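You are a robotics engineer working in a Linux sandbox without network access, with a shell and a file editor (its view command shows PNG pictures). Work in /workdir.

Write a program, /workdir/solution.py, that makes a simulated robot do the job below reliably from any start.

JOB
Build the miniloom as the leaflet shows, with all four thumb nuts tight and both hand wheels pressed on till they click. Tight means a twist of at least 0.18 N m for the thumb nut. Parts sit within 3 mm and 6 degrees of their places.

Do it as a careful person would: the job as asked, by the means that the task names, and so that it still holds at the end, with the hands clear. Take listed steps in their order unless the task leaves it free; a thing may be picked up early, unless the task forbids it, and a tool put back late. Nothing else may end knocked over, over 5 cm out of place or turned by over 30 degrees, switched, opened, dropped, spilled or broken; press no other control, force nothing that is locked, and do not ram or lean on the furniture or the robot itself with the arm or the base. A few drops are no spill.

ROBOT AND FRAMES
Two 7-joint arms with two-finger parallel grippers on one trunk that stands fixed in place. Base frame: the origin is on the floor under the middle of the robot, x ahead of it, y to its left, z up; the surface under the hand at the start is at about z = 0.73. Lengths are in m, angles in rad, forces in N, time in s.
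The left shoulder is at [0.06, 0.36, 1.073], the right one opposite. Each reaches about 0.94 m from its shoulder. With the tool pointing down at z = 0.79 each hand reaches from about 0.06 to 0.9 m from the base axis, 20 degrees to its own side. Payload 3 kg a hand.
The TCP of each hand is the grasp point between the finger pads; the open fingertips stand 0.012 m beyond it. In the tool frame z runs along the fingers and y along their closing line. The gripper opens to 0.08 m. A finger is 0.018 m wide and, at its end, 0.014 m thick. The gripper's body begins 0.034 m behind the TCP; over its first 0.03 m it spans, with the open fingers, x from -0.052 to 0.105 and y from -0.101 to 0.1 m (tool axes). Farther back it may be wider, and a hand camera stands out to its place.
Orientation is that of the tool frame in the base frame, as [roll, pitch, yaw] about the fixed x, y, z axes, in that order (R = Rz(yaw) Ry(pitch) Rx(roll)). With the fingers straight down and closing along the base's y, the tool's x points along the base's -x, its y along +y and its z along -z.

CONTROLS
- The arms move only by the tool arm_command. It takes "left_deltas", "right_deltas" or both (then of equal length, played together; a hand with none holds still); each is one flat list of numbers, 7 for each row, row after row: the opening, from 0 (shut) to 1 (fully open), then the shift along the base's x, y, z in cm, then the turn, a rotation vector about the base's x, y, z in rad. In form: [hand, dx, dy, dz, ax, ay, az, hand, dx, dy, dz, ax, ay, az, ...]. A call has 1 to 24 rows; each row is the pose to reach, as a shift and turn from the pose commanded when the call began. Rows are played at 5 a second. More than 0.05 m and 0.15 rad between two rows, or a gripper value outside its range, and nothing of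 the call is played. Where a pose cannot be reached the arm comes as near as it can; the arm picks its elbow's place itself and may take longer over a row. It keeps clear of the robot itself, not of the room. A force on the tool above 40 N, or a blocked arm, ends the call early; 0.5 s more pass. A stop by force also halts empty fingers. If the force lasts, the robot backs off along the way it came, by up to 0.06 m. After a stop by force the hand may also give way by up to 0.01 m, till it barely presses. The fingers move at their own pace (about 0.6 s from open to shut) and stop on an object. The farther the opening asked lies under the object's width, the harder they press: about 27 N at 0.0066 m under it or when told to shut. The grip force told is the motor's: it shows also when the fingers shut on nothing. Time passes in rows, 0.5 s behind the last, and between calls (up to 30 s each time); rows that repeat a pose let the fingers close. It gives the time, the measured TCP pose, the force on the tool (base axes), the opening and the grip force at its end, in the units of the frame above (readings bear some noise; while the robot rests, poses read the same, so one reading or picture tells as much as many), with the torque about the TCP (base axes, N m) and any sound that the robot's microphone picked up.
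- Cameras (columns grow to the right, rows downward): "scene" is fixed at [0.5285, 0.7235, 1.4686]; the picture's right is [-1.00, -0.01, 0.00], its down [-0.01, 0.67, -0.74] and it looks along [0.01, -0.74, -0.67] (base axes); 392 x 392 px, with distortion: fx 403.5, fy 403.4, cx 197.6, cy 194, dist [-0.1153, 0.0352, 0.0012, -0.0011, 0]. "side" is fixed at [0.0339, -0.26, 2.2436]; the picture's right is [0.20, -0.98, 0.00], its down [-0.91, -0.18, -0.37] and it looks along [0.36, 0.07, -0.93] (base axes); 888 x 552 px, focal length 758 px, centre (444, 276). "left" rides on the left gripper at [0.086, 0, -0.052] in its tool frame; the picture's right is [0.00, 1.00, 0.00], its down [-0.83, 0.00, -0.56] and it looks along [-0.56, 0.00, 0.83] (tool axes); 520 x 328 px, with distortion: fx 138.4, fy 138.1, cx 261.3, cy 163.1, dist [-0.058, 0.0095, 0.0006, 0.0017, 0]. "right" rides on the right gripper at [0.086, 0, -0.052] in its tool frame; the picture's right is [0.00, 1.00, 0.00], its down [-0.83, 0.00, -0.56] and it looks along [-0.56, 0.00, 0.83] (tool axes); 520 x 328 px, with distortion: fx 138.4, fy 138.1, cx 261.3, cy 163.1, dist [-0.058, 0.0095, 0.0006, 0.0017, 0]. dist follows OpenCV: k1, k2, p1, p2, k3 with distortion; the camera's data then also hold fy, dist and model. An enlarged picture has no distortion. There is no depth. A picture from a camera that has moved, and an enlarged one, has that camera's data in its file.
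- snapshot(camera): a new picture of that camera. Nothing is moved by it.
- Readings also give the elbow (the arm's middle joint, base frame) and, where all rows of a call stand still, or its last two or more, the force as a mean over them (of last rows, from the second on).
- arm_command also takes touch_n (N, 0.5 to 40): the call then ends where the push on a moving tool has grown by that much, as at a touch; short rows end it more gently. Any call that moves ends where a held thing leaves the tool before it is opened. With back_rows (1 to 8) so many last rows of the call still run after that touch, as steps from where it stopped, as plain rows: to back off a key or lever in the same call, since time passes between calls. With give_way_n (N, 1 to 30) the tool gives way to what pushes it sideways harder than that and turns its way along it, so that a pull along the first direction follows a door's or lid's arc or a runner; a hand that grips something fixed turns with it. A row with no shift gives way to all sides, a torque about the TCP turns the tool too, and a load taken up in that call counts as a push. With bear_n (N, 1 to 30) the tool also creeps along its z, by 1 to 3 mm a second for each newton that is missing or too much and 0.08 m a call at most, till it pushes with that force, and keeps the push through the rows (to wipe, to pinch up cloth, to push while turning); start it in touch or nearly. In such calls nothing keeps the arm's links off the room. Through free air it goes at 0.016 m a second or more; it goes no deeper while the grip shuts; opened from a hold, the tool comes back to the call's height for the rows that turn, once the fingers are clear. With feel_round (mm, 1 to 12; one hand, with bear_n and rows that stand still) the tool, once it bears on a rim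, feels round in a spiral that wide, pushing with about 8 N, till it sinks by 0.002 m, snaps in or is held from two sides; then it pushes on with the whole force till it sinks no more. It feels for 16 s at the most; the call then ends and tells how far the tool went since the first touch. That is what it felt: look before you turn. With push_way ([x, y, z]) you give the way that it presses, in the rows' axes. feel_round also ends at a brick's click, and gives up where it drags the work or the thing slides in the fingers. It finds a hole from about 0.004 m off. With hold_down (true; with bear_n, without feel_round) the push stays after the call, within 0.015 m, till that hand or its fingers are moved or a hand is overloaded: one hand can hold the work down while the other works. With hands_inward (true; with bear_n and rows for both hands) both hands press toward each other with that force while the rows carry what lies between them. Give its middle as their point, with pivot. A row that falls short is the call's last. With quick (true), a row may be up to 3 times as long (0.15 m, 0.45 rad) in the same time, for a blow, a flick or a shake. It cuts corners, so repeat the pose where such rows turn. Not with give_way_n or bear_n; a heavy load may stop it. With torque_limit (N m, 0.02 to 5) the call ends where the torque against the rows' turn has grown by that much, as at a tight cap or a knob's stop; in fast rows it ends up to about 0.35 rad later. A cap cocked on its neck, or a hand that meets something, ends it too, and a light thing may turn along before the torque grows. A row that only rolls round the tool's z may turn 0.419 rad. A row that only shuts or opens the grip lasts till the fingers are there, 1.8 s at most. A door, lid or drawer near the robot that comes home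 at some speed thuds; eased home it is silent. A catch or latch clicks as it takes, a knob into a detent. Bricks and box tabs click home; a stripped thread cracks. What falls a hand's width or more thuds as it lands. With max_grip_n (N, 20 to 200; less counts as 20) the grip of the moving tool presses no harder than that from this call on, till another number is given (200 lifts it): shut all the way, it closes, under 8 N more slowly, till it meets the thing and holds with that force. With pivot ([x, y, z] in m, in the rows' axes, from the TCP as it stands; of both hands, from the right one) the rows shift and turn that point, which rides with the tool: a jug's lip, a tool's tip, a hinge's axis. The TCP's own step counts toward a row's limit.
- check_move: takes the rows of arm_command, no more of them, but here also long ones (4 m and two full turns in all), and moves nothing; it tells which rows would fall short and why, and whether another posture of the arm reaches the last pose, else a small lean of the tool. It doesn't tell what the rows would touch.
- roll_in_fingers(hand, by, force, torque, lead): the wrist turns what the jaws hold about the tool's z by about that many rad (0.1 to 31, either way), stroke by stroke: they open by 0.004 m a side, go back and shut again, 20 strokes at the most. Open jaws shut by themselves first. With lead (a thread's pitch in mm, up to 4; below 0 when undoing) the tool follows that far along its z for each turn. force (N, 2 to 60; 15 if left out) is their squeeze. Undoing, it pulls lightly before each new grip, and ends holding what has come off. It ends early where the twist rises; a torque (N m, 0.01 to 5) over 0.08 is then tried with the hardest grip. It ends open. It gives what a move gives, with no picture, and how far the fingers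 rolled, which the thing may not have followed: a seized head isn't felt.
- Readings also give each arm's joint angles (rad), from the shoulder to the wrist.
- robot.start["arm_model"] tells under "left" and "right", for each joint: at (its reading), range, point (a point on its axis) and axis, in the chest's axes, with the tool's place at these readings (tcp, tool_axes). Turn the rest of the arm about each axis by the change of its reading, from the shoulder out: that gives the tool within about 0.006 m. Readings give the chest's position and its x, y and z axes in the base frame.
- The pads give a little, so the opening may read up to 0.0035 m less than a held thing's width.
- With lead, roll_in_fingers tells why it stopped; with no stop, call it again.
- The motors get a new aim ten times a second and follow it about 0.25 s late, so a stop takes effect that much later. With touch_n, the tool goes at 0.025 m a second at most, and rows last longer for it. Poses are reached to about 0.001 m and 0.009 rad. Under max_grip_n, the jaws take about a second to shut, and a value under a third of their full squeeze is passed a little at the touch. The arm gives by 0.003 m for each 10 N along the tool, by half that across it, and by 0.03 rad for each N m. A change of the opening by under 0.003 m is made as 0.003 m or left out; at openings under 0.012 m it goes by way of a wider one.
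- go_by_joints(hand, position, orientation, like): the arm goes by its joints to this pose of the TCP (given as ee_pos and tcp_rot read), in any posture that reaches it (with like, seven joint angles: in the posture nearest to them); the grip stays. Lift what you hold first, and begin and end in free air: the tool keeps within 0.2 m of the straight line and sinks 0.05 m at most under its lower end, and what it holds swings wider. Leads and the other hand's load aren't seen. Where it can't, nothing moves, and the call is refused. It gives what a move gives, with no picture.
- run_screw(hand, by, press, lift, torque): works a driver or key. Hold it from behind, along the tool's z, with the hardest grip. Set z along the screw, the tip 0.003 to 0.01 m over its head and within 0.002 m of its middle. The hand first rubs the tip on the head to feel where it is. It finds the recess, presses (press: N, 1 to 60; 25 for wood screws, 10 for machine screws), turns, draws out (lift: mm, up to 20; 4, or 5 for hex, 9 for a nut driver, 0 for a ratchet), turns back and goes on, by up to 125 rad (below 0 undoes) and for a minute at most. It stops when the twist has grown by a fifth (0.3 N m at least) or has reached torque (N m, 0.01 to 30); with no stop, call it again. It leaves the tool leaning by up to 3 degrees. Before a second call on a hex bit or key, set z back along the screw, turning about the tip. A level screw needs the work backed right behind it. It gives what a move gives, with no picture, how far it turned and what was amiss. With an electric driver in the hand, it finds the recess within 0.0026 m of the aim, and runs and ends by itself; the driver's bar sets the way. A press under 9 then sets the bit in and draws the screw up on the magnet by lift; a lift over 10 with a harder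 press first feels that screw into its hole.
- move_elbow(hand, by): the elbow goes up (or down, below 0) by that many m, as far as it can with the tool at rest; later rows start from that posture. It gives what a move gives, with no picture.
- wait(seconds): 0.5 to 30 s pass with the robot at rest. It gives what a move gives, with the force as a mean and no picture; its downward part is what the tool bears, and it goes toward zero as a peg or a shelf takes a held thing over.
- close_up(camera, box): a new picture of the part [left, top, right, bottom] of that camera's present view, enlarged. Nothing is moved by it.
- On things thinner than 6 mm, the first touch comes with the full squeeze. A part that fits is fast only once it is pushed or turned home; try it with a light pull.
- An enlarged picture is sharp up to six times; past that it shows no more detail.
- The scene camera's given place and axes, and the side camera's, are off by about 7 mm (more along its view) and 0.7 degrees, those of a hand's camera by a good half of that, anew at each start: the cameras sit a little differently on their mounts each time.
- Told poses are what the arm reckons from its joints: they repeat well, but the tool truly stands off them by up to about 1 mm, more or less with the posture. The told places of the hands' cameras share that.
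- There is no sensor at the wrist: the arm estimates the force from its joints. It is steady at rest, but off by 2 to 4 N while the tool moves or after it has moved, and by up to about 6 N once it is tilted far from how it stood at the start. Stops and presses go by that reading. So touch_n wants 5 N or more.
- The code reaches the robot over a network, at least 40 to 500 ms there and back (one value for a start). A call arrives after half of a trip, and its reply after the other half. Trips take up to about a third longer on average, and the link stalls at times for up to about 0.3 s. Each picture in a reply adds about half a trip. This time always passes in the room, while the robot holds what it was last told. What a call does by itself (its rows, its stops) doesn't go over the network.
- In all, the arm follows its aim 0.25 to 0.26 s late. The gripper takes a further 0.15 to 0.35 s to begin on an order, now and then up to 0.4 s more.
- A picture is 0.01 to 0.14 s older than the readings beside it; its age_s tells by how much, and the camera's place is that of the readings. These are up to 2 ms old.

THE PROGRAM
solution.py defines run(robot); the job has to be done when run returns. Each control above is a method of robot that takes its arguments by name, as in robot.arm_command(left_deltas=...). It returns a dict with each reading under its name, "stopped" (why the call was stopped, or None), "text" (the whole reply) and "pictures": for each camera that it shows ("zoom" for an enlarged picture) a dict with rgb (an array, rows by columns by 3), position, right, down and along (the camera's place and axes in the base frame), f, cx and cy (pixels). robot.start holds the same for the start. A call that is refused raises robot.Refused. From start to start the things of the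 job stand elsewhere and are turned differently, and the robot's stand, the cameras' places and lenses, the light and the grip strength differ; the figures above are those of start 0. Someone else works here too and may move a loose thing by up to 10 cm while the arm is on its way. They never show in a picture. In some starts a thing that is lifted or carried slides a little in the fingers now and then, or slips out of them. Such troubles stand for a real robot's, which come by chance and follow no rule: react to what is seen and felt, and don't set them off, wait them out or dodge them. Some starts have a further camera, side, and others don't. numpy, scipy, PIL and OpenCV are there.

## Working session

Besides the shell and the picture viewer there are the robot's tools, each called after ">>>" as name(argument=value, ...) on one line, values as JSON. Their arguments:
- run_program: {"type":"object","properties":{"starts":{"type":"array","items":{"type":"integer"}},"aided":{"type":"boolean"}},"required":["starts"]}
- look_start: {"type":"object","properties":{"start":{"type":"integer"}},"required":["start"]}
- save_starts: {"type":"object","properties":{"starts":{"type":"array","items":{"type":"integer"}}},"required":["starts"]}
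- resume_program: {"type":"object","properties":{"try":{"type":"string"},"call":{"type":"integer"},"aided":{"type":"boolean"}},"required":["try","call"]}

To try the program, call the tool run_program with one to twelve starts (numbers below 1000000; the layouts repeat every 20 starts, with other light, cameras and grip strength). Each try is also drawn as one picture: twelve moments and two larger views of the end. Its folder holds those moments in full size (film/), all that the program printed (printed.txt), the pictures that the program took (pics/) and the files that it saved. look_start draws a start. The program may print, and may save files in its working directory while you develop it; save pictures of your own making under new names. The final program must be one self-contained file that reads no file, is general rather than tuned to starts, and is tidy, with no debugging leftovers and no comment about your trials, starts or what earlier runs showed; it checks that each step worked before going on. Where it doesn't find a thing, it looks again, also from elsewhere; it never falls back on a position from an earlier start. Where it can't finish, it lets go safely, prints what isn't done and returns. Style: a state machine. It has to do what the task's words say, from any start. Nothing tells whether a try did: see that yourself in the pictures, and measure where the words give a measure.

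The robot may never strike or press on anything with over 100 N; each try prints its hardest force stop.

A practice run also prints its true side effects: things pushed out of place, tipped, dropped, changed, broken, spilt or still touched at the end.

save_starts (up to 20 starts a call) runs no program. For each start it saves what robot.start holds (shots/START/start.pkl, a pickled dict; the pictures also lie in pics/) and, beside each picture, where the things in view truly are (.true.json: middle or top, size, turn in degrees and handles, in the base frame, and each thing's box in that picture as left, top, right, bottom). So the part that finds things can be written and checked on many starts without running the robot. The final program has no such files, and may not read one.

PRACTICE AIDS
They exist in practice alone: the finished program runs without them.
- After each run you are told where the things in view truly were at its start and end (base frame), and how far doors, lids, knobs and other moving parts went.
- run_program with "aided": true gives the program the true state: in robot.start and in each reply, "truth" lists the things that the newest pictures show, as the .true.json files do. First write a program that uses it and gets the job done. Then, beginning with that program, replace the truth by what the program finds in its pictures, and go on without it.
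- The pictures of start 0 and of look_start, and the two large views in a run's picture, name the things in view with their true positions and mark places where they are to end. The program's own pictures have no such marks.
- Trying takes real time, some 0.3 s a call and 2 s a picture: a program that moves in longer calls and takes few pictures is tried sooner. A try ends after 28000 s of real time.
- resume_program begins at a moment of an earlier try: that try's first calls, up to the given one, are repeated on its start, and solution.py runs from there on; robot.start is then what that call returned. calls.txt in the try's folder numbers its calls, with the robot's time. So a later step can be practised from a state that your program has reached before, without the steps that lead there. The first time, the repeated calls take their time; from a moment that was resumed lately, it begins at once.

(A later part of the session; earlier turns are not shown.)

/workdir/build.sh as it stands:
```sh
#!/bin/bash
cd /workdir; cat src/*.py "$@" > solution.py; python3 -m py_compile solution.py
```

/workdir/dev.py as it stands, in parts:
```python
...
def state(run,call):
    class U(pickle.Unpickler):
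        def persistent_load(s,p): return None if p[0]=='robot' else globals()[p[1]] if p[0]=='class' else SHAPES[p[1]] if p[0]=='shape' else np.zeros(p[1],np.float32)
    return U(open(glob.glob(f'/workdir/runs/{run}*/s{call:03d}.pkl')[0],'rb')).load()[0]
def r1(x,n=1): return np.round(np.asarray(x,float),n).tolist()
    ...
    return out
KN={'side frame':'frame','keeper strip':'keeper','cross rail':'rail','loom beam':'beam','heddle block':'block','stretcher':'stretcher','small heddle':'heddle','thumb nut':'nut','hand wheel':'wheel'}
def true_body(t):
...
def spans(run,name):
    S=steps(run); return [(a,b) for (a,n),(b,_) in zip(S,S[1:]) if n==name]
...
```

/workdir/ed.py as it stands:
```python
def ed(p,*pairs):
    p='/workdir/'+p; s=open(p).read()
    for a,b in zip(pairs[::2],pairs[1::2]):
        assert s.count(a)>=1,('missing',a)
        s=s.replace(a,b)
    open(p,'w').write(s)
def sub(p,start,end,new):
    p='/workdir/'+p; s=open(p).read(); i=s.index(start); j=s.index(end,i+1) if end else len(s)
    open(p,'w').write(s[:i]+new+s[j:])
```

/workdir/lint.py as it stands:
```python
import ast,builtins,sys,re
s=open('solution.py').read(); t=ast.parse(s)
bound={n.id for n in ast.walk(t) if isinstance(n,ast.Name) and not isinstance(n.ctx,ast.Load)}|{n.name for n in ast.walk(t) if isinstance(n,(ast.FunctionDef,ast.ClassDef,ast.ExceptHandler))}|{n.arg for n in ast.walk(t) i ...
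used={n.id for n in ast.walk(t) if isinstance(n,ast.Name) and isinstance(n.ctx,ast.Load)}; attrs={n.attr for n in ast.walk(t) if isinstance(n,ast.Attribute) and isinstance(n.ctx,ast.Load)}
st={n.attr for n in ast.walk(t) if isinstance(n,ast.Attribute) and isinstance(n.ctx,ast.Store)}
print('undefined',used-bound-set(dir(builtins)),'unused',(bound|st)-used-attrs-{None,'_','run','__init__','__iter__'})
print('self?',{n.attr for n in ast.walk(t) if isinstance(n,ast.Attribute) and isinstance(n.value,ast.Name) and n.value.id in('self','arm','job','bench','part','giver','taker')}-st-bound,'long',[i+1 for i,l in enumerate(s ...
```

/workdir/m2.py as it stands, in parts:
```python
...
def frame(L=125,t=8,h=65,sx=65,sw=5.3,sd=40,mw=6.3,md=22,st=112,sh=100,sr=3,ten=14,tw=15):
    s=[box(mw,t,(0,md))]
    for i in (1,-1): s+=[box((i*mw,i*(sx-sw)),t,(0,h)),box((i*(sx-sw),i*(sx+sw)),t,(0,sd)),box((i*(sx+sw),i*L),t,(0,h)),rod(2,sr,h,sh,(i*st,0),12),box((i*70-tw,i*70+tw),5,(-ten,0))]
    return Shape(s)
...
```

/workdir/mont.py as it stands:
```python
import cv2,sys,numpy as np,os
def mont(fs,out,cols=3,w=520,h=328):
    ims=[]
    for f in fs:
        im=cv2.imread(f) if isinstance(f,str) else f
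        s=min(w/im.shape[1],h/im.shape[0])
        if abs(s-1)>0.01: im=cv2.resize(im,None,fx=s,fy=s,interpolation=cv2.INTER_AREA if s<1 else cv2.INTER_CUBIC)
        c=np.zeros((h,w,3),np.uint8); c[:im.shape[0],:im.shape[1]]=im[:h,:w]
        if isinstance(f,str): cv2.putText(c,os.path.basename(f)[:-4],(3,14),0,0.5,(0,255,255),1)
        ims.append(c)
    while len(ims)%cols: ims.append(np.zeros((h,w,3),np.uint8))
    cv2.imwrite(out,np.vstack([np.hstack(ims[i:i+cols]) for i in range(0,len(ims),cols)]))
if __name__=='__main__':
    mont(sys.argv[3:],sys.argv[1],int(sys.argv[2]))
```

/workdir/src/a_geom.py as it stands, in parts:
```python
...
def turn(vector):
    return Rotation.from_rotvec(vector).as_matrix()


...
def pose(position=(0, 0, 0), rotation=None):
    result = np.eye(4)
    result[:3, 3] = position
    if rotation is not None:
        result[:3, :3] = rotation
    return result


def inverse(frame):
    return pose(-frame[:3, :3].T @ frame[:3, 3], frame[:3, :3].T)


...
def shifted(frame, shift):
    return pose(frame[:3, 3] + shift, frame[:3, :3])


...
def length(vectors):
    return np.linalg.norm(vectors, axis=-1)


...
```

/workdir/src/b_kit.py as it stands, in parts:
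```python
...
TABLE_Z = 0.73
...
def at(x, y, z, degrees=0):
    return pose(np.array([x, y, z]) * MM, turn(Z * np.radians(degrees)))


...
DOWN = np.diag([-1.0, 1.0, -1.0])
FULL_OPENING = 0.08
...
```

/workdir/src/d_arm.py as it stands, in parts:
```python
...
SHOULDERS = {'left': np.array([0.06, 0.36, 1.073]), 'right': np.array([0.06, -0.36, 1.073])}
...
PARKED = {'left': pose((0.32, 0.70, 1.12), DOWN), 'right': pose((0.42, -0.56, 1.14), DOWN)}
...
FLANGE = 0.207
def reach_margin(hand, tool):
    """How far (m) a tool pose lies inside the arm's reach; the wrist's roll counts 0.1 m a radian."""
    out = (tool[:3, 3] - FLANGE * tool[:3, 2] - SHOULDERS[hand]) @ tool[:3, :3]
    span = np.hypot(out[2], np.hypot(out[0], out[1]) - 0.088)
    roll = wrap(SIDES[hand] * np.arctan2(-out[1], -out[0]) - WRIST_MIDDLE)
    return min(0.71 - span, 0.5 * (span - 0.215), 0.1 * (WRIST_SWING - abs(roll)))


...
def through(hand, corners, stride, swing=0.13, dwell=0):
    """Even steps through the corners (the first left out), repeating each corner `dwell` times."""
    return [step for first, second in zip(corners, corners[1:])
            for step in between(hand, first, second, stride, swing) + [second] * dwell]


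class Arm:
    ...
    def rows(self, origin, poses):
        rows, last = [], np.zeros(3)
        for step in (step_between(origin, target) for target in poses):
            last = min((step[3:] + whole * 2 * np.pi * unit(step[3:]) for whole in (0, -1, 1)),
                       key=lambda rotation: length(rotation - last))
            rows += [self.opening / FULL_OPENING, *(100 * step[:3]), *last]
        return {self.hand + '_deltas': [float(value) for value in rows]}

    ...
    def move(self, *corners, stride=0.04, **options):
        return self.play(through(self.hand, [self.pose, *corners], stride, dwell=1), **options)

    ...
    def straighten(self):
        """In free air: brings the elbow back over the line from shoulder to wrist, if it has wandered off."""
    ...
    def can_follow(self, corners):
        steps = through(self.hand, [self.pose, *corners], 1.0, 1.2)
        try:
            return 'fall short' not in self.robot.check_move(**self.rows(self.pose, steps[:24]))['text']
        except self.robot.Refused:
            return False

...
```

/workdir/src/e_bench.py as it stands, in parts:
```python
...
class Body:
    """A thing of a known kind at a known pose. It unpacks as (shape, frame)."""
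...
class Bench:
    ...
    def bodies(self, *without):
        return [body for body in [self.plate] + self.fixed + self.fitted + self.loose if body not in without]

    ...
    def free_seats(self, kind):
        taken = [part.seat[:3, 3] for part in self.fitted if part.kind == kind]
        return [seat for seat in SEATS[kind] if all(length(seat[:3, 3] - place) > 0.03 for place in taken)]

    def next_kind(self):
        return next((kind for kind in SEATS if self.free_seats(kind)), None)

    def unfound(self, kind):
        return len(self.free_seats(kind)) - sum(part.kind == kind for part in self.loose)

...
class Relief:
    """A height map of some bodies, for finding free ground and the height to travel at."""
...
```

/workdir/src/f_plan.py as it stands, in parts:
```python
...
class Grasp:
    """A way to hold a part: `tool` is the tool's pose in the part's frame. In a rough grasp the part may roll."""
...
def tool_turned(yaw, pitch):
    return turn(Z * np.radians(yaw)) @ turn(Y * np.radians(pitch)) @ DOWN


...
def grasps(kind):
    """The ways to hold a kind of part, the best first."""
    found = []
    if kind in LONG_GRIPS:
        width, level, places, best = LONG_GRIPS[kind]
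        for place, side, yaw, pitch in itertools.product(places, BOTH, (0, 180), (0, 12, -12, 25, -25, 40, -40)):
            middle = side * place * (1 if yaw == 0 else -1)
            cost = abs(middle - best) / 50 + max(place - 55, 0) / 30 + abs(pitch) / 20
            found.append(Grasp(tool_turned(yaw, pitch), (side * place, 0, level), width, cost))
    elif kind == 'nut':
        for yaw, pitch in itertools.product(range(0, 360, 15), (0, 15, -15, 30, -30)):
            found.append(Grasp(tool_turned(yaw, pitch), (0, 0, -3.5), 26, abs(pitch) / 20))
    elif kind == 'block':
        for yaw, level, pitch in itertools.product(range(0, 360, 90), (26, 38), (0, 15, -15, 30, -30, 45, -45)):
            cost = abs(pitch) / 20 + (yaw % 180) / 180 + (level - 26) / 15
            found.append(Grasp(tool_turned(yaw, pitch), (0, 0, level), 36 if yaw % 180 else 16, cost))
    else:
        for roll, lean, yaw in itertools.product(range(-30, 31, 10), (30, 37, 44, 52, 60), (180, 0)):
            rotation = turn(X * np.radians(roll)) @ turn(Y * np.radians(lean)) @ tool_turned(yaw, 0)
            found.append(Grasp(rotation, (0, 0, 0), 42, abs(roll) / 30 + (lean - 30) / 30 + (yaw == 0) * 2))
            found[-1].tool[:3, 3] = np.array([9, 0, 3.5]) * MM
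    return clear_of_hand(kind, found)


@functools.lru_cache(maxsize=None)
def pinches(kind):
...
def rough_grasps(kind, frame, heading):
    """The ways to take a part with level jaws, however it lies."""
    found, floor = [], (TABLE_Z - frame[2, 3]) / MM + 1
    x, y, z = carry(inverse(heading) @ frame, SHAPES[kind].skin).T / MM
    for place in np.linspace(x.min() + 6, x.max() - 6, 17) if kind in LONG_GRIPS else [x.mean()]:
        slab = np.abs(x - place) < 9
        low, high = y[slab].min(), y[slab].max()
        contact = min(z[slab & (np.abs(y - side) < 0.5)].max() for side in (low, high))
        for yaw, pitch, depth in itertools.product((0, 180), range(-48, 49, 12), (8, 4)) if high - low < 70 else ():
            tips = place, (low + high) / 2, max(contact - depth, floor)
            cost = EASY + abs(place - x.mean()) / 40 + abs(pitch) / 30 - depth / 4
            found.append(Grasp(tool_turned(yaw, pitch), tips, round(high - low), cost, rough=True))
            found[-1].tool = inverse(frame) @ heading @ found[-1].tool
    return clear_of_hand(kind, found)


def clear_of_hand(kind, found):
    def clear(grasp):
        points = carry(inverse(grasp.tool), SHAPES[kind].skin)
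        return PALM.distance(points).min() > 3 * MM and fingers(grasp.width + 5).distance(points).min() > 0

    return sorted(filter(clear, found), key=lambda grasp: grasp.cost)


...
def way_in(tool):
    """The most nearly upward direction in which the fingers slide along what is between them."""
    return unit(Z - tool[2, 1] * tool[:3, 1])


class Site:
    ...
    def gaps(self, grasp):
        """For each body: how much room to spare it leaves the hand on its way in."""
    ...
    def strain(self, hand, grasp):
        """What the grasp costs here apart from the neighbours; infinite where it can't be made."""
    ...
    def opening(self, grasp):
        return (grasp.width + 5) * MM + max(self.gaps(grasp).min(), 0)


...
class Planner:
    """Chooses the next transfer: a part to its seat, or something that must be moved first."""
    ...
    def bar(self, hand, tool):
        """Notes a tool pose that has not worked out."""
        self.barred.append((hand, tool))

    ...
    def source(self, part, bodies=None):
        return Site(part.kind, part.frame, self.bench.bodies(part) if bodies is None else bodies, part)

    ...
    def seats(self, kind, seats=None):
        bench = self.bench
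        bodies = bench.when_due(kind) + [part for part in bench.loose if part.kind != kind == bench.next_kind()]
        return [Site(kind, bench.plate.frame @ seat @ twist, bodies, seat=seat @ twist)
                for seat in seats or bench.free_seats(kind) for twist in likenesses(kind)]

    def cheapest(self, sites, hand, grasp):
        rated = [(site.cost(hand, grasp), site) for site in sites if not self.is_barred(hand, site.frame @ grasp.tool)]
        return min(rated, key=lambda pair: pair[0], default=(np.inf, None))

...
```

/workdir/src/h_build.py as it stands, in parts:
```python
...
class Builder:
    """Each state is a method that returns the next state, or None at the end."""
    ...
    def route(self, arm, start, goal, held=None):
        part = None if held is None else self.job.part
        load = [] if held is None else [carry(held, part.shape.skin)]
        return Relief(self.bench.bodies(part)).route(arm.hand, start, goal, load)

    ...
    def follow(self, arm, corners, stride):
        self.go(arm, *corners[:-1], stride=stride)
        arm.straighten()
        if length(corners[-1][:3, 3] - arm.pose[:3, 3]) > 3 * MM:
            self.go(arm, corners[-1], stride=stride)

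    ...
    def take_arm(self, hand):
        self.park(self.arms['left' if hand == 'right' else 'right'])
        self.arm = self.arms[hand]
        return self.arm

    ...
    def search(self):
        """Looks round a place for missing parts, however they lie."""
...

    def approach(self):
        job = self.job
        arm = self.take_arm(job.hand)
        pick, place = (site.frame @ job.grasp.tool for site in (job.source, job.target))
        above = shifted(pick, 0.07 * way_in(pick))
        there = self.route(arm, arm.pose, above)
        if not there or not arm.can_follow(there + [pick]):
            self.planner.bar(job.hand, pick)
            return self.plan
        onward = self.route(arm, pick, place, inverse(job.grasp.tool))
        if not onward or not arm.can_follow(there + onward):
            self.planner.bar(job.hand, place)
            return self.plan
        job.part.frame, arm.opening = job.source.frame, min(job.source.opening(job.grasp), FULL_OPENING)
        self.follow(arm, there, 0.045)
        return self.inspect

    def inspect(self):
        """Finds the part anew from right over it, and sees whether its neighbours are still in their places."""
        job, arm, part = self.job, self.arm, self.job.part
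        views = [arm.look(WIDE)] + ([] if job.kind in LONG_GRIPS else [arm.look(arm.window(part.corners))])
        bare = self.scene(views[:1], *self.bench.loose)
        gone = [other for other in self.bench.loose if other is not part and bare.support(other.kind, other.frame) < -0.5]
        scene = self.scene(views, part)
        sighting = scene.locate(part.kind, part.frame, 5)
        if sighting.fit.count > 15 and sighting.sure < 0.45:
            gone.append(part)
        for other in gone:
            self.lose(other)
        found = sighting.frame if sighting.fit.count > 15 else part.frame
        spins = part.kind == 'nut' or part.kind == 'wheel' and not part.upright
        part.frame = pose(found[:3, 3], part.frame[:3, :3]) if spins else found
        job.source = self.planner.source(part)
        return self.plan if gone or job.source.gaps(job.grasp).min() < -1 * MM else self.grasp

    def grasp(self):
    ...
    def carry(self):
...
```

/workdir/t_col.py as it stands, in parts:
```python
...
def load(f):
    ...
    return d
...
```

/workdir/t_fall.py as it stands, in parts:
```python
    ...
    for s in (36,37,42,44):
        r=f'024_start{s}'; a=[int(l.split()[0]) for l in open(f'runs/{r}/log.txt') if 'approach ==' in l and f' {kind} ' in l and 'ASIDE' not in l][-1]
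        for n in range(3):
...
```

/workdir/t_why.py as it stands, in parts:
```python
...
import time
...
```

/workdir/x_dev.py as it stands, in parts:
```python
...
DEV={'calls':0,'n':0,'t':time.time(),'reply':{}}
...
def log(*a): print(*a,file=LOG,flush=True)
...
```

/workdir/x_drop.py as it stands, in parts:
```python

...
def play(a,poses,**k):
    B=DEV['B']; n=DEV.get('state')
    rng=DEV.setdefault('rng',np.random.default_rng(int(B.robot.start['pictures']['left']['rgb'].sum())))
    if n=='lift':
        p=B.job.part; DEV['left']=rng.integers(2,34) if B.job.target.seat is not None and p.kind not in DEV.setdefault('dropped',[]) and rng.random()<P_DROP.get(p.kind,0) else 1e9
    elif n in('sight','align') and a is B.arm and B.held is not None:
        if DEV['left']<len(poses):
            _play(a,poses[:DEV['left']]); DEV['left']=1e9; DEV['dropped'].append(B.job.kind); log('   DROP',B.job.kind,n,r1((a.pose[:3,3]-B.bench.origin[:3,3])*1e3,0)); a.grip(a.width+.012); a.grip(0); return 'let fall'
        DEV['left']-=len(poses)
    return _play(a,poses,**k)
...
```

```bash
cd /workdir && python - <<'E'
from ed import *
sub('src/f_plan.py','        slab = np.abs(x - place) < 9','    return clear_of_hand(kind, found)\n\n\ndef clear_of_hand','''        across, up = y[np.abs(x - place) < 9], z[np.abs(x - place) < 9]
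        contact = min(up[np.abs(across - side) < 0.5].max() for side in (across.min(), across.max()))
        for doubt, level in enumerate(np.unique(np.maximum([contact - 8, contact - 4, up.max() - 9], floor))):
            held = across[up > level]
            for yaw, pitch in itertools.product((0, 180), range(-48, 49, 12)) if len(held) and np.ptp(held) < 70 else ():
                cost = 3 + doubt + abs(place - x.mean()) / 40 + abs(pitch) / 30
                tips = place, (held.min() + held.max()) / 2, level
                found.append(Grasp(tool_turned(yaw, pitch), tips, round(np.ptp(held)), cost, rough=True))
                found[-1].tool = inverse(frame) @ heading @ found[-1].tool
''')
E
python t_why.py 025_start46:413 025_start47:113 025_start45:117| grep -v "^    "; grep -n -A6 "approach == .* wheel" runs/024_start43/log.txt | tail -42 | cut -c1-330 | head -24; grep -h "check:" runs/024*/log.txt | sed -E 's/[0-9.]+//g' | cut -c1-150| sort | uniq -c | sort -rn | head; grep -h "approach == .* wheel" runs/024*/log.txt | cut -c1-150 | head -30
```

```text
025_start46:413 rail barred 0
 part [-75.0, -134.0, -7.0] [[0.99, 0.12, -0.0], [-0.05, 0.44, 0.9], [0.11, -0.89, 0.44]] False
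 -> ('right', 'rail', np.float64(7.7), False, False) 2.0
025_start47:113 stretcher barred 0
 part [40.0, 342.0, -6.0] [[0.99, 0.14, 0.01], [-0.04, 0.37, -0.93], [-0.13, 0.92, 0.38]] False
 -> ('right', 'rail', np.float64(4.4), False, False) 2.6
025_start45:117 stretcher barred 0
 part [17.0, 188.0, 11.0] [[0.64, -0.76, 0.03], [0.39, 0.29, -0.87], [0.66, 0.58, 0.48]] False
 -> ('right', 'stretcher', np.float64(7.0), False, False) 6.3
465:808 t1444 r2522 approach == right wheel mid -5 pitch -36 cost 2.1 from [-157.0, 376.0, 11.0] to [-65.0, -110.0, 45.0] 
466-   check: right hand would fall short: row 3, 5 (row 3: the arm would meet the other arm; short by 0.081 m and 0.122 rad; no clear posture reaches the last pose from here; it does with the tool turned by [0.035, 0.209, 0.157] rad about the base axes)
467-809 t1444 r2523 plan 
468:809 t1444 r2523 approach == right wheel mid -6 pitch -28 cost 2.2 from [-157.0, 376.0, 11.0] to [-65.0, -110.0, 45.0] 
469-   check: right hand would fall short: row 3, 4, 5 (row 3: the arm would meet the other arm; short by 0.111 m and 0.192 rad; no clear posture reaches the last pose from here)
470-810 t1444 r2524 plan 
471:810 t1444 r2524 approach == right wheel mid -5 pitch -34 cost 2.3 from [-157.0, 376.0, 11.0] to [-65.0, -110.0, 45.0] 
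472-   check: right hand would fall short: row 3, 4, 5 (row 3: the arm would meet the other arm; short by 0.083 m and 0.157 rad; no clear posture reaches the last pose from here; it does with the tool turned by [-0.105, 0.419, 0.297] rad about the base axes)
473-811 t1444 r2524 plan 
474:811 t1444 r2524 approach == right wheel mid -6 pitch -28 cost 2.5 from [-157.0, 376.0, 11.0] to [-65.0, -110.0, 45.0] 
475-   check: right hand would fall short: row 3 (row 3: the arm would meet the other arm; short by 0.071 m and 0.105 rad; another posture of the arm reaches the last pose)
476-812 t1444 r2525 plan 
477:812 t1444 r2525 approach == right wheel mid -5 pitch -34 cost 2.6 from [-157.0, 376.0, 11.0] to [-65.0, -110.0, 45.0] 
478-   check: right hand would fall short: row 3 (row 3: the arm would meet the other arm; short by 0.069 m and 0.105 rad; another posture of the arm reaches the last pose)
479-813 t1444 r2526 plan 
480:813 t1444 r2526 approach == right wheel mid -5 pitch -34 cost 3.1 from [-155.0, -392.0, 11.0] to [-65.0, -110.0, 45.0] 
481-818 t1453 r2530 inspect  q [-1.1, -0.2, 1.0, 3.0, 0.9, 1.0, -2.5]
482-   locate wheel 0.81 [1.3, 1.2, 0.1, -0.0, -0.0, -12.9]
483-820 t1453 r2531 grasp 
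484-823 t1460 r2536 lift 
485-824 t1461 r2538 carry 
486-824 t1461 r2538 sight short 300.3 err [-89.4, -0.4, -33.6, -0.0, 350.8, -15.8] F [-2.0, 1.1, 0.5] w 40.9
--
501:849 t1509 r2720 approach == right wheel mid 5 pitch 36 cost 5.3 from [-157.0, 376.0, 11.0] to [65.0, -107.0, 44.0] 
      9    check: right hand would fall short: row , ,  (row : the arm would meet the other arm; short by  m and  rad; no clear posture reaches the last pose 
      4    check: right hand would fall short: row ,  (row : the arm would meet the other arm; short by  m and  rad; no clear posture reaches the last pose fr
      3    check: right hand would fall short: row  (row : the arm would meet the other arm; short by  m and  rad; another posture of the arm reaches the last
624 t1318 r2446 approach == right wheel mid -6 pitch -30 cost 1.2 from [-156.0, -393.0, 11.0] to [-66.0, -108.0, 45.0] 
663 t1397 r2718 approach == right wheel mid -6 pitch -30 cost 1.4 from [-156.0, 378.0, 11.0] to [66.0, -103.0, 43.0] 
592 t1104 r2263 approach == right wheel mid -5 pitch -34 cost 2.3 from [-155.0, -392.0, 11.0] to [-65.0, -105.0, 46.0] 
632 t1183 r2602 approach == right wheel mid -5 pitch -34 cost 2.5 from [-156.0, 379.0, 11.0] to [67.0, -100.0, 44.0] 
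611 t1202 r2365 approach == right wheel mid -6 pitch -30 cost 1.2 from [-155.0, -392.0, 11.0] to [-65.0, -107.0, 46.0] 
646 t1261 r2574 approach == right wheel mid -6 pitch -30 cost 1.4 from [-155.0, 378.0, 11.0] to [66.0, -100.0, 46.0] 
617 t1171 r2301 approach == right wheel mid -6 pitch -30 cost 1.3 from [-156.0, -392.0, 11.0] to [-67.0, -107.0, 46.0] 
653 t1234 r2548 approach == right wheel mid -6 pitch -30 cost 1.5 from [-155.0, 379.0, 11.0] to [63.0, -106.0, 43.0] 
637 t1218 r2472 approach == right wheel mid -6 pitch -30 cost 1.4 from [-156.0, 378.0, 11.0] to [-65.0, -107.0, 46.0] 
689 t1312 r2714 approach == right wheel mid -6 pitch -30 cost 1.3 from [-155.0, -393.0, 11.0] to [66.0, -103.0, 43.0] 
636 t1256 r2509 approach == right wheel mid -6 pitch -30 cost 1.3 from [-155.0, -392.0, 11.0] to [-65.0, -107.0, 45.0] 
674 t1331 r2811 approach == right wheel mid -6 pitch -30 cost 1.5 from [-155.0, 378.0, 11.0] to [63.0, -102.0, 43.0] 
657 t1207 r2327 approach == right wheel mid -6 pitch -30 cost 1.4 from [-156.0, 378.0, 11.0] to [-64.0, -105.0, 45.0] 
695 t1266 r2536 approach == right wheel mid -5 pitch -34 cost 2.3 from [-156.0, -392.0, 11.0] to [66.0, -103.0, 43.0] 
609 t1168 r2504 approach == right wheel mid -6 pitch -30 cost 1.2 from [-156.0, -391.0, 11.0] to [-68.0, -107.0, 45.0] 
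645 t1230 r2699 approach == right wheel mid -6 pitch -30 cost 1.3 from [-155.0, 379.0, 11.0] to [63.0, -106.0, 44.0] 
801 t1438 r2515 approach == right wheel mid -6 pitch -30 cost 1.4 from [-157.0, 376.0, 11.0] to [-65.0, -110.0, 45.0] 
804 t1444 r2519 approach == right wheel mid -5 pitch -37 cost 1.5 from [-157.0, 376.0, 11.0] to [-65.0, -110.0, 45.0] 
805 t1444 r2520 approach == right wheel mid -6 pitch -29 cost 1.8 from [-157.0, 376.0, 11.0] to [-65.0, -110.0, 45.0] 
806 t1444 r2521 approach == right wheel mid -5 pitch -36 cost 1.9 from [-157.0, 376.0, 11.0] to [-65.0, -110.0, 45.0] 
807 t1444 r2522 approach == right wheel mid -6 pitch -29 cost 2.0 from [-157.0, 376.0, 11.0] to [-65.0, -110.0, 45.0] 
808 t1444 r2522 approach == right wheel mid -5 pitch -36 cost 2.1 from [-157.0, 376.0, 11.0] to [-65.0, -110.0, 45.0] 
809 t1444 r2523 approach == right wheel mid -6 pitch -28 cost 2.2 from [-157.0, 376.0, 11.0] to [-65.0, -110.0, 45.0] 
810 t1444 r2524 approach == right wheel mid -5 pitch -34 cost 2.3 from [-157.0, 376.0, 11.0] to [-65.0, -110.0, 45.0] 
811 t1444 r2524 approach == right wheel mid -6 pitch -28 cost 2.5 from [-157.0, 376.0, 11.0] to [-65.0, -110.0, 45.0] 
812 t1444 r2525 approach == right wheel mid -5 pitch -34 cost 2.6 from [-157.0, 376.0, 11.0] to [-65.0, -110.0, 45.0] 
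813 t1444 r2526 approach == right wheel mid -5 pitch -34 cost 3.1 from [-155.0, -392.0, 11.0] to [-65.0, -110.0, 45.0] 
849 t1509 r2720 approach == right wheel mid 5 pitch 36 cost 5.3 from [-157.0, 376.0, 11.0] to [65.0, -107.0, 44.0] 
852 t1515 r2724 approach == right wheel mid 5 pitch 34 cost 5.3 from [-157.0, 376.0, 11.0] to [65.0, -107.0, 44.0] 
853 t1515 r2725 approach == right wheel mid 6 pitch 30 cost 5.3 from [-157.0, 376.0, 11.0] to [65.0, -107.0, 44.0] 
```

```bash
cd /workdir && sed -n '500,520p' runs/024_start43/log.txt | cut -c1-250; python - <<'E'
from dev import *
for s in range(33,45):
    r=f'024_start{s}'; B=state(r,spans(r,'survey')[0][0]); print(s,r1(B.bench.origin[:2,3],3),end='; ')
import re
print()
for s in range(20):
    T=json.load(open(glob.glob(f'shots/{s}/pics/*scene*.true.json')[0])); T=T if isinstance(T,list) else T.get('things',T)
    f=[t['centre'] for t in T if t['name']=='side frame']; print(s,r1(np.mean(f,0)[:2]-(.025,0),3),end='; ')
E
```

```text
849 t1509 r2720 plan 
849 t1509 r2720 approach == right wheel mid 5 pitch 36 cost 5.3 from [-157.0, 376.0, 11.0] to [65.0, -107.0, 44.0] 
   check: right hand would fall short: row 4, 5, 6 (row 4: the arm would meet the other arm; short by 0.126 m and 0.82 rad; no clear posture reaches the last pose from here; it does with the tool turned by [0.332, 0.297, 0.279] rad about the base axe
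852 t1515 r2724 plan 
852 t1515 r2724 approach == right wheel mid 5 pitch 34 cost 5.3 from [-157.0, 376.0, 11.0] to [65.0, -107.0, 44.0] 
   check: right hand would fall short: row 4, 5, 6 (row 4: the arm would meet the other arm; short by 0.073 m and 0.489 rad; no clear posture reaches the last pose from here; it does with the tool turned by [-0.105, 0.419, 0.297] rad about the base a
853 t1515 r2724 plan 
853 t1515 r2725 approach == right wheel mid 6 pitch 30 cost 5.3 from [-157.0, 376.0, 11.0] to [65.0, -107.0, 44.0] 
   check: right hand would fall short: row 4, 6 (row 4: the arm would meet the other arm; short by 0.104 m and 0.646 rad; no clear posture reaches the last pose from here; it does with the tool turned by [0.367, 0.314, 0.192] rad about the base axes)
854 t1515 r2725 plan 
854 t1515 r2725 approach == right wheel mid 6 pitch 29 cost 5.4 from [-157.0, 376.0, 11.0] to [65.0, -107.0, 44.0] 
   check: right hand would fall short: row 4, 5, 6 (row 4: the arm would meet the other arm; short by 0.105 m and 0.681 rad; no clear posture reaches the last pose from here; it does with the tool turned by [0.332, 0.314, 0.244] rad about the base ax
855 t1515 r2726 plan 
855 t1515 r2726 approach == right wheel mid 6 pitch 28 cost 5.5 from [-157.0, 376.0, 11.0] to [65.0, -107.0, 44.0] 
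   check: right hand would fall short: row 4, 5, 6 (row 4: the arm would meet the other arm; short by 0.123 m and 0.82 rad; no clear posture reaches the last pose from here)
856 t1515 r2726 plan 
856 t1515 r2726 approach == right wheel mid 4 pitch 41 cost 5.6 from [-157.0, 376.0, 11.0] to [65.0, -107.0, 44.0] 
   check: right hand would fall short: row 4, 5, 6 (row 4: the arm would meet the other arm; short by 0.119 m and 0.803 rad; no clear posture reaches the last pose from here; it does with the tool turned by [-0.122, 0.384, 0.349] rad about the base a
857 t1515 r2727 plan 
857 t1515 r2727 finish 
33 [0.556, -0.035]; 34 [0.555, -0.084]; 35 [0.455, 0.014]; 36 [0.605, -0.084]; 37 [0.555, -0.034]; 38 [0.656, -0.036]; 39 [0.605, -0.035]; 40 [0.655, -0.135]; 41 [0.606, -0.035]; 42 [0.505, -0.135]; 43 [0.404, 0.065]; 44 [0.554, -0.035]; 
0 [0.655, -0.135]; 1 [0.605, -0.035]; 2 [0.505, -0.135]; 3 [0.405, 0.065]; 4 [0.555, -0.035]; 5 [0.655, -0.085]; 6 [0.555, -0.035]; 7 [0.405, -0.035]; 8 [0.555, -0.085]; 9 [0.555, -0.085]; 10 [0.555, -0.035]; 11 [0.655, -0.085]; 12 [0.555, -0.085]; 13 [0.555, -0.035]; 14 [0.555, -0.085]; 15 [0.455, 0.015]; 16 [0.605, -0.085]; 17 [0.555, -0.035]; 18 [0.655, -0.035]; 19 [0.605, -0.035]; 
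```

```bash
cd /workdir; cat > /tmp/e2.py <<'E'
def run(robot):
    B=Builder(robot); L,R=B.arms['left'],B.arms['right']; out=[]
    for park in (PARKED['left'],pose((0.0,0.78,1.12),turn(Z*1.2)@DOWN)):
        L.move(park); L.straighten(); print('park',np.round(L.joints,2))
        for lean in (30,44,60):
            R.move(pose((.45,.25,.95),turn(X*np.radians(lean))@turn(Z*-np.pi/2)@DOWN@turn(Z*np.pi))); R.straighten()
            for roll in (0,10,20,30):
                row=''
                for h in (0,.05,.1,.15,.2):
                    T=pose((.25,.434,.765+h),turn(Y*np.radians(roll))@turn(X*np.radians(lean))@turn(Z*-np.pi/2)@DOWN@turn(Z*np.pi))
                    steps=through('right',[R.pose,shifted(T,.15*X),T],1.0,1.2); t=robot.check_move(**R.rows(R.pose,steps))['text']
                    import re
                    m=re.search(r'short by ([0-9.]+)',t); row+=' '+(m[1]+('o' if 'other arm' in t else '?') if 'fall short' in t and m else 'ok    ')
                print(lean,roll,row,round(reach_margin('right',T),3))
E
./build.sh /tmp/e2.py; python t_why.py 024_start43:849 2>&1 | tail -22; python - <<'E'
from dev import *
g=grasps('wheel')[0]; print(r1((at(0,0,0,-90)@g.tool)[:3,:3].T,2), r1((turn(X*np.radians(30))@turn(Z*-np.pi/2)@DOWN@turn(Z*np.pi)).T,2))
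E
```

```text
    ('left', 42, ('nut',)) 1 -0.7
    ('left', 42, ('tray',)) 2 -0.5
    ('left', 42, ()) 5 5.8
    ('right', 32, ()) 6 6.0
    ('left', 32, ()) 3 3.6
    ('left', 32, ('tray',)) 1 -1.1
Traceback (most recent call last):
  File "/workdir/t_why.py", line 16, in <module>
    t=time.time(); j=P.next_transfer(k); print(' ->',j and (j.hand,j.kind,round(j.cost,1),j.target.seat is not None,bool(j.sequel)),round(time.time()-t,1))
                     ~~~~~~~~~~~~~~~^^^
  File "/workdir/src/f_plan.py", line 435, in next_transfer
    return next(filter(None, self.proposals(kind)), None)
  File "/workdir/src/f_plan.py", line 428, in proposals
    yield self.set_aside(part, limit)
          ~~~~~~~~~~~~~~^^^^^^^^^^^^^
  File "/workdir/src/f_plan.py", line 347, in set_aside
    for frames in self.spots(part):
                  ~~~~~~~~~~^^^^^^
  File "/workdir/src/f_plan.py", line 296, in spots
    rest = next(frame for kind, frame in bench.rests if kind == 'heddle')
                                         ^^^^^^^^^^^
AttributeError: 'Bench' object has no attribute 'rests'
[[0.0, -0.87, -0.5], [-1.0, -0.0, 0.0], [-0.0, 0.5, -0.87]] [[0.0, -0.87, -0.5], [-1.0, -0.0, -0.0], [0.0, 0.5, -0.87]]
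```

>>> run_program(starts=[43], aided=true)

```text
start 43: the program ran to its end; ended at 38 s after 136 calls; force stops 0; side effects: none; picture: runs/026_start43/film.png
truly, at the start (base frame, m): side frame middle [0.43, 0.245, 0.79], turned -90.0 degrees; keeper strip middle [0.423, 0.294, 0.735], turned -88.0 degrees; cross rail middle [0.42, 0.349, 0.736], turned 2.0 degrees; loom beam middle [0.524, 0.418, 0.743], turned -87.0 degrees; heddle block middle [0.229, 0.077, 0.76], turned -54.0 degrees; side frame middle [0.43, -0.115, 0.79], turned -90.0 degrees; keeper strip middle [0.389, -0.168, 0.735], turned -91.0 degrees; cross rail middle [0.383, -0.217, 0.736], turned -7.0 degrees; loom beam middle [0.524, -0.287, 0.743], turned -90.0 degrees; heddle block middle [0.245, -0.237, 0.76], turned -139.0 degrees; stretcher middle [0.43, 0.468, 0.747], turned 0.0 degrees; small heddle middle [0.43, -0.338, 0.773], turned 0.0 degrees; thumb nut middle [0.226, 0.2, 0.736], turned 171.0 degrees; thumb nut middle [0.26, 0.314, 0.736], turned 122.0 degrees; hand wheel middle [0.25, 0.44, 0.761], turned 90.0 degrees; thumb nut middle [0.326, -0.284, 0.736], turned 105.0 degrees
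truly, at the end (base frame, m): side frame middle [0.43, 0.245, 0.79], turned -90.0 degrees; keeper strip middle [0.423, 0.294, 0.735], turned -88.0 degrees; cross rail middle [0.42, 0.349, 0.736], turned 2.0 degrees; loom beam middle [0.524, 0.418, 0.743], turned -87.0 degrees; heddle block middle [0.229, 0.077, 0.76], turned -54.0 degrees; side frame middle [0.43, -0.115, 0.79], turned -90.0 degrees; keeper strip middle [0.389, -0.168, 0.735], turned -91.0 degrees; cross rail middle [0.383, -0.217, 0.736], turned -7.0 degrees; loom beam middle [0.524, -0.287, 0.743], turned -90.0 degrees; heddle block middle [0.245, -0.237, 0.76], turned -139.0 degrees; stretcher middle [0.43, 0.468, 0.747], turned 0.0 degrees; small heddle middle [0.43, -0.338, 0.773], turned 0.0 degrees; thumb nut middle [0.226, 0.2, 0.736], turned 171.0 degrees; thumb nut middle [0.26, 0.314, 0.736], turned 122.0 degrees; hand wheel middle [0.25, 0.44, 0.761], turned 90.0 degrees; thumb nut middle [0.326, -0.284, 0.736], turned 105.0 degrees
park [-0.68 -0.41 -0.21  2.36 -0.09  1.18 -0.85]
30 0  0.01? ok     ok     0.01o 0.03o 0.07
30 10  ok     ok     ok     ok     0.01o 0.063
30 20  0.017? 0.004? ok     ok     ok     0.056
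30 30  0.032? 0.021? 0.012? 0.009? 0.011? 0.048
44 0  0.013? ok     ok     ok     ok     0.098
44 10  0.005o ok     ok     ok     ok     0.093
44 20  ok     ok     ok     ok     ok     0.088
44 30  ok     ok     ok     ok     ok     0.083
60 0  0.031? 0.008? ok     ok     ok     0.111
60 10  0.008? ok     ok     ok     ok     0.11
60 20  ok     ok     ok     ok     ok     0.108
60 30  ok     ok     ok     ok     ok     0.106
park [-1.56 -0.41 -0.14  2.36 -0.06  1.19 -0.47]
30 0  0.025o ok     ok     0.008o 0.056o 0.07
30 10  ok     ok     ok     0.013o 0.05o 0.063
30 20  0.016? 0.004? ok     0.013o 0.041o 0.056
30 30  0.032? 0.021? 0.012? 0.009? 0.01? 0.048
44 0  0.013? 0.02o ok     ok     0.053o 0.098
44 10  0.005o ok     ok     ok     0.047o 0.093
44 20  ok     ok     ok     ok     0.038o 0.088
44 30  ok     ok     ok     ok     0.019o 0.083
60 0  0.033? 0.008? ok     ok     0.023o 0.111
60 10  0.008? ok     ok     ok     0.038o 0.11
60 20  ok     ok     ok     ok     0.033o 0.108
60 30  ok     ok     ok     ok     0.023o 0.106
```

```bash
cd /workdir; cat > /tmp/t.py <<'E'
from dev import *
B=state('024_start43',801); b=B.bench; P=Planner(b); p=B.job.part
print(r1(B.arms['right'].joints),r1(B.arms['left'].joints),r1(B.arms['left'].pose[:3,3],2),r1(B.arms['right'].pose[:3,3],2))
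print([(q.kind,r1(q.centre,2)) for q in b.loose])
src=P.source(p); seats=P.seats('wheel')
for g in grasps('wheel'):
    T=p.frame@g.tool; s=src.strain('right',g)
    if s<np.inf and g.cost<2: 
        fl=carry(T,-FLANGE*Z); R=Relief(b.bodies()).route('right',B.arms['right'].pose,shifted(T,.07*Z))
        print(r1(T[:3,2],2),round(g.cost,2),round(s,2),[bd.kind for bd,x in zip(src.bodies,src.gaps(g)) if x<0],round(P.cheapest(seats,'right',g)[0],2),round(length((fl-SHOULDERS['left'])[:2]),3),R and round(R[0][2,3],2))
E
python /tmp/t.py; sed -n '448,456p' runs/024_start43/log.txt | cut -c1-300
```

```text
[-0.4, -0.5, -0.1, 2.4, -0.0, 1.2, -0.5] [0.7, 0.1, -0.3, 2.4, 0.0, 0.7, -0.1] [0.51, 0.15, 0.92] [0.42, -0.56, 1.14]
[('heddle', [0.46, -0.34, 0.81]), ('wheel', [0.25, 0.44, 0.76]), ('wheel', [0.25, -0.33, 0.76]), ('block', [0.24, -0.24, 0.74]), ('block', [0.21, 0.07, 0.74])]
[0.0, 0.5, -0.87] 0.0 0.44 [] 0.94 0.19 1.14
[0.0, 0.6, -0.8] 0.23 0.44 [] 0.81 0.194 1.14
[-0.15, 0.5, -0.85] 0.33 0.44 [] 0.95 0.22 1.14
[0.15, 0.5, -0.85] 0.33 0.44 [] 0.95 0.159 1.14
[-0.14, 0.6, -0.79] 0.57 0.44 [] 0.8 0.222 1.14
[0.14, 0.6, -0.79] 0.57 0.44 [] 0.8 0.167 1.14
[-0.29, 0.5, -0.81] 0.67 0.44 [] 0.95 0.25 1.14
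[0.3, 0.5, -0.81] 0.67 0.44 [] 0.95 0.129 1.14
[-0.27, 0.6, -0.75] 0.9 0.44 [] 0.79 0.249 1.14
[0.28, 0.6, -0.75] 0.9 0.44 [] 0.79 0.14 1.14
   locate nut 0.98 [0.9, 0.9, 0.0, 0.0, 0.0, 2.0]
801 t1438 r2515 plan 
801 t1438 r2515 approach == right wheel mid -6 pitch -30 cost 1.4 from [-157.0, 376.0, 11.0] to [-65.0, -110.0, 45.0] 
   check: right hand would fall short: row 3, 5 (row 3: the arm would meet the other arm; short by 0.057 m and 0.087 rad; no clear posture reaches the last pose from here; it does with the tool turned by [0.367, 0.314, 0.192] rad about the base axes)
804 t1444 r2519 plan 
804 t1444 r2519 approach == right wheel mid -5 pitch -37 cost 1.5 from [-157.0, 376.0, 11.0] to [-65.0, -110.0, 45.0] 
   check: right hand would fall short: row 3, 5 (row 3: the arm would meet the other arm; short by 0.031 m and 0.052 rad; no clear posture reaches the last pose from here; it does with the tool turned by [0.0, 0.209, 0.157] rad about the base axes)
805 t1444 r2520 plan 
805 t1444 r2520 approach == right wheel mid -6 pitch -29 cost 1.8 from [-157.0, 376.0, 11.0] to [-65.0, -110.0, 45.0] 
```

```bash
cd /workdir && python - <<'E'
from ed import *
sub('src/h_build.py','    def approach(self):','    def inspect(self):','''    def approach(self):
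        """Goes over the part if the arm can follow the whole transfer; if not from here, perhaps from nearer by."""
        job = self.job
        arm = self.take_arm(job.hand)
        pick, place = (site.frame @ job.grasp.tool for site in (job.source, job.target))
        nearer = pose((0.45, 0.6 * pick[1, 3], TABLE_Z + 0.24), pick[:3, :3])
        for last in (False, True):
            there = self.route(arm, arm.pose, shifted(pick, 0.07 * way_in(pick)))
            onward = self.route(arm, pick, place, inverse(job.grasp.tool))
            reached = there and arm.can_follow(there + [pick])
            if reached and onward and arm.can_follow(there + onward):
                job.part.frame, arm.opening = job.source.frame, min(job.source.opening(job.grasp), FULL_OPENING)
                self.follow(arm, there, 0.045)
                return self.inspect
            way = None if last else self.route(arm, arm.pose, nearer)
            if way and arm.can_follow(way):
                self.follow(arm, way, 0.045)
        self.planner.bar(job.hand, place if reached else pick)
        return self.plan

''')
E
cat > /tmp/e.py <<'E'
P_DROP={'frame':.5,'stretcher':.7,'beam':.4,'keeper':.5,'rail':.5,'nut':.4,'wheel':.6,'block':.6,'heddle':1}
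def STOP(B,n):
    k=B.bench and B.bench.next_kind()
    return time.time()-DEV['t']>7000
_finish=Builder.finish
def finish(B):
    k=B.bench and B.bench.next_kind()
    if k in('stretcher','nut','wheel') and B.held is None:
        log('   GIVE UP',k); print('GIVE UP',k); b=B.bench; s=b.free_seats(k)[0]; b.fitted.append(Body(k,b.plate.frame@s,s))
        if b.unfound(k)<0: p=next(p for p in b.loose if p.kind==k); b.loose.remove(p); b.fixed.append(p)
        B.mishaps=0; return B.plan
    return _finish(B)
Builder.finish=finish
E
sed -i "s/rng.integers(2,34)/rng.integers(2,30)/" x_drop.py; sh tp.sh | cut -c1-150; ./build.sh x_dev.py x_drop.py /tmp/e.py; python lint.py | head -20
```

```text
0 6s Rfra Rfra Lstr Lbea *Rhed(-25,0)0.7[105, -403] Rbea Rkee Lkee Rrai Rrai Rnut Rnut *Rnut(-0,-15)1.3[-192, 8] Rnut Rwhe Rwhe Lblo Rblo Rhed
1 5s Rfra Lfra Lstr Lbea *Rbea(70,12)3.5[198, -382] Rbea Rkee Lkee Rrai Lrai Lnut Rnut Lnut Rwhe *Rhed(-25,0)0.6[105, -403] *Rblo(0,0)0.5[-102, -282] 
2 5s Rfra Rfra Lstr Rbea *Rhed(-25,0)0.6[105, -403] Rbea Rkee Lkee Rrai Lrai Rnut Rnut *Lnut(-0,-15)1.3[-102, 268] Lnut Rwhe Rwhe Rblo Lblo(15,-30)2.6
3 4s Lfra Rfra Lstr Lbea Rbea Rkee Lkee Lrai Rrai Rnut Rnut *Lnut(-0,-15)2.2[-62, -272] Lnut Rwhe Rwhe(1,60)5.0 Lblo Lblo(-23,45)3.7 Rhed
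4 10s Rfra Lfra *Lkee(103,12)6.4[-22, 238] Lstr Lbea *Rhed(-25,0)0.5[-55, -403] Rbea Rkee Lkee Lrai Rrai Lnut *Lnut(0,-30)2.4[158, 268] Lnut *Lblo(7,-
5 3s Rfra Lfra *Lstr(-85,0)3.5[-62, 318] Lstr Lbea *Rhed(-25,0)0.7[105, -403] Rbea Lkee *Rkee(-102,12)4.5[18, -342] Rkee Rrai Lrai(-11,-25)2.6 Lnut Rn
6 2s Rfra Lfra Lstr Lbea *Rbea(70,12)4.1[148, -322] Rbea Rkee Lkee Rrai Lrai Lnut Rnut Lnut Rwhe Rwhe Rblo Lblo Rhed
7 8s Rfra Lfra Lstr(-65,12)4.1 Lbea *Rhed(-25,0)1.6[-55, -403] Rbea Rkee Lkee Lrai Rrai Lnut Lnut *Lnut(0,-30)2.2[-72, 268] Rnut *Rblo(0,0)0.7[-82, 26
8 8s Rfra Lfra Lstr Lbea *Rbea(-66,-25)4.2[198, -382] Rbea Lkee Rkee Rrai Lrai Lnut Rnut *Rblo(7,-15)2.2[-112, -262] *Rnut(-0,30)2.2[-192, -2] Rnut Rw
9 2s Rfra Lfra Lstr Lbea *Rhed(-25,0)0.6[105, -403] Rbea Lkee Rkee Rrai Lrai Rnut Lnut Lnut Rwhe Rwhe Rblo Lblo Rhed
10 6s Rfra Lfra Lstr Rbea Lbea Lkee Rkee Lrai Rrai(-59,-12)2.7 Lnut Lnut *Rnut(-0,30)2.1[-102, -262] Rnut Rwhe Rwhe Lblo Rblo Rhed
11 10s Rfra Lfra Lstr Lbea *Rbea(-70,-12)3.5[-22, -542] Rbea Lkee Rkee Rrai Lrai(-11,-25)2.6 Lnut *Rnut(0,-30)2.1[-192, 28] Rnut *Lnut(-0,-15)1.4[-112
12 4s Rfra *Lkee(-90,0)3.8[-2, 218] Rfra Lstr Lbea *Rhed(-25,0)0.6[105, -403] Rbea Rkee Lkee(-90,0)3.7 Lrai Rrai Lnut Rnut Lnut Rwhe Rwhe Rblo Rblo Rh
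13 5s Rfra Lfra Lstr Lbea *Rhed(-25,0)0.6[105, -403] Rbea Lkee Rkee Lrai Rrai Rnut Lnut *Lnut(-0,-15)1.3[-112, 268] Lnut Rwhe Rwhe Rblo Lblo(15,-30)2.
14 5s Rfra Lfra Lstr Lbea *Rhed(-25,0)0.5[-55, -403] Rbea(41,12)3.0 Lkee Rkee(54,25)4.6 Rrai Lrai Rnut Rnut Rnut *Lblo(0,0)0.5[-122, 278] Rwhe *Rhed(-
15 7s Lfra Rfra Lstr Lbea *Rhed(-25,0)0.7[-55, -403] Rbea(41,12)2.7 Lkee Rkee(-59,-12)3.5 Lrai Rrai Lnut Rnut(0,0)2.5 *Lnut(-0,-15)1.8[-62, 268] Lnut 
16 4s Rfra Lfra Lstr Rbea Lbea Lkee Rkee Lrai Rrai Rnut Lnut *Rnut(-0,-15)1.3[-192, 38] Rnut Rwhe Rwhe Lblo Rblo Rhed
17 5s Rfra Lfra Lstr Lbea *Rblo(0,0)0.9[-112, -272] *Rhed(-25,0)0.6[105, -403] *Rbea(-60,0)1.8[-12, -342] Rbea Rkee Lkee(-90,0)3.7 Rrai Lrai(-54,-25)3
18 6s Lfra *Lrai(74,0)4.7[218, 308] Rfra Lstr Lbea *Rhed(-25,0)0.7[105, -403] Rbea Lkee Rkee Rrai Lrai Lnut Lnut *Rnut(-0,-15)1.5[18, -312] Rnut Rwhe 
19 2s Rfra Lfra Lstr Lbea *Rhed(-25,0)0.6[-55, -403] Rbea(41,12)3.1 Lkee Rkee Lrai Rrai Lnut Rnut Lnut Rwhe *Rhed(-25,0)0.6[60, -403] Rwhe Rblo Lblo(1
undefined set() unused {'txt', 'ConvexHull', 'persistent_id', 'persistent_load', '__getattr__'}
self? set() long [1006, 1019, 1059, 1694, 2023, 2061, 2064, 2065, 2066, 2077, 2081, 2088, 2099, 2101, 2111, 2119, 2120, 2121, 2146, 2147, 2157, 2160] 2177
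```

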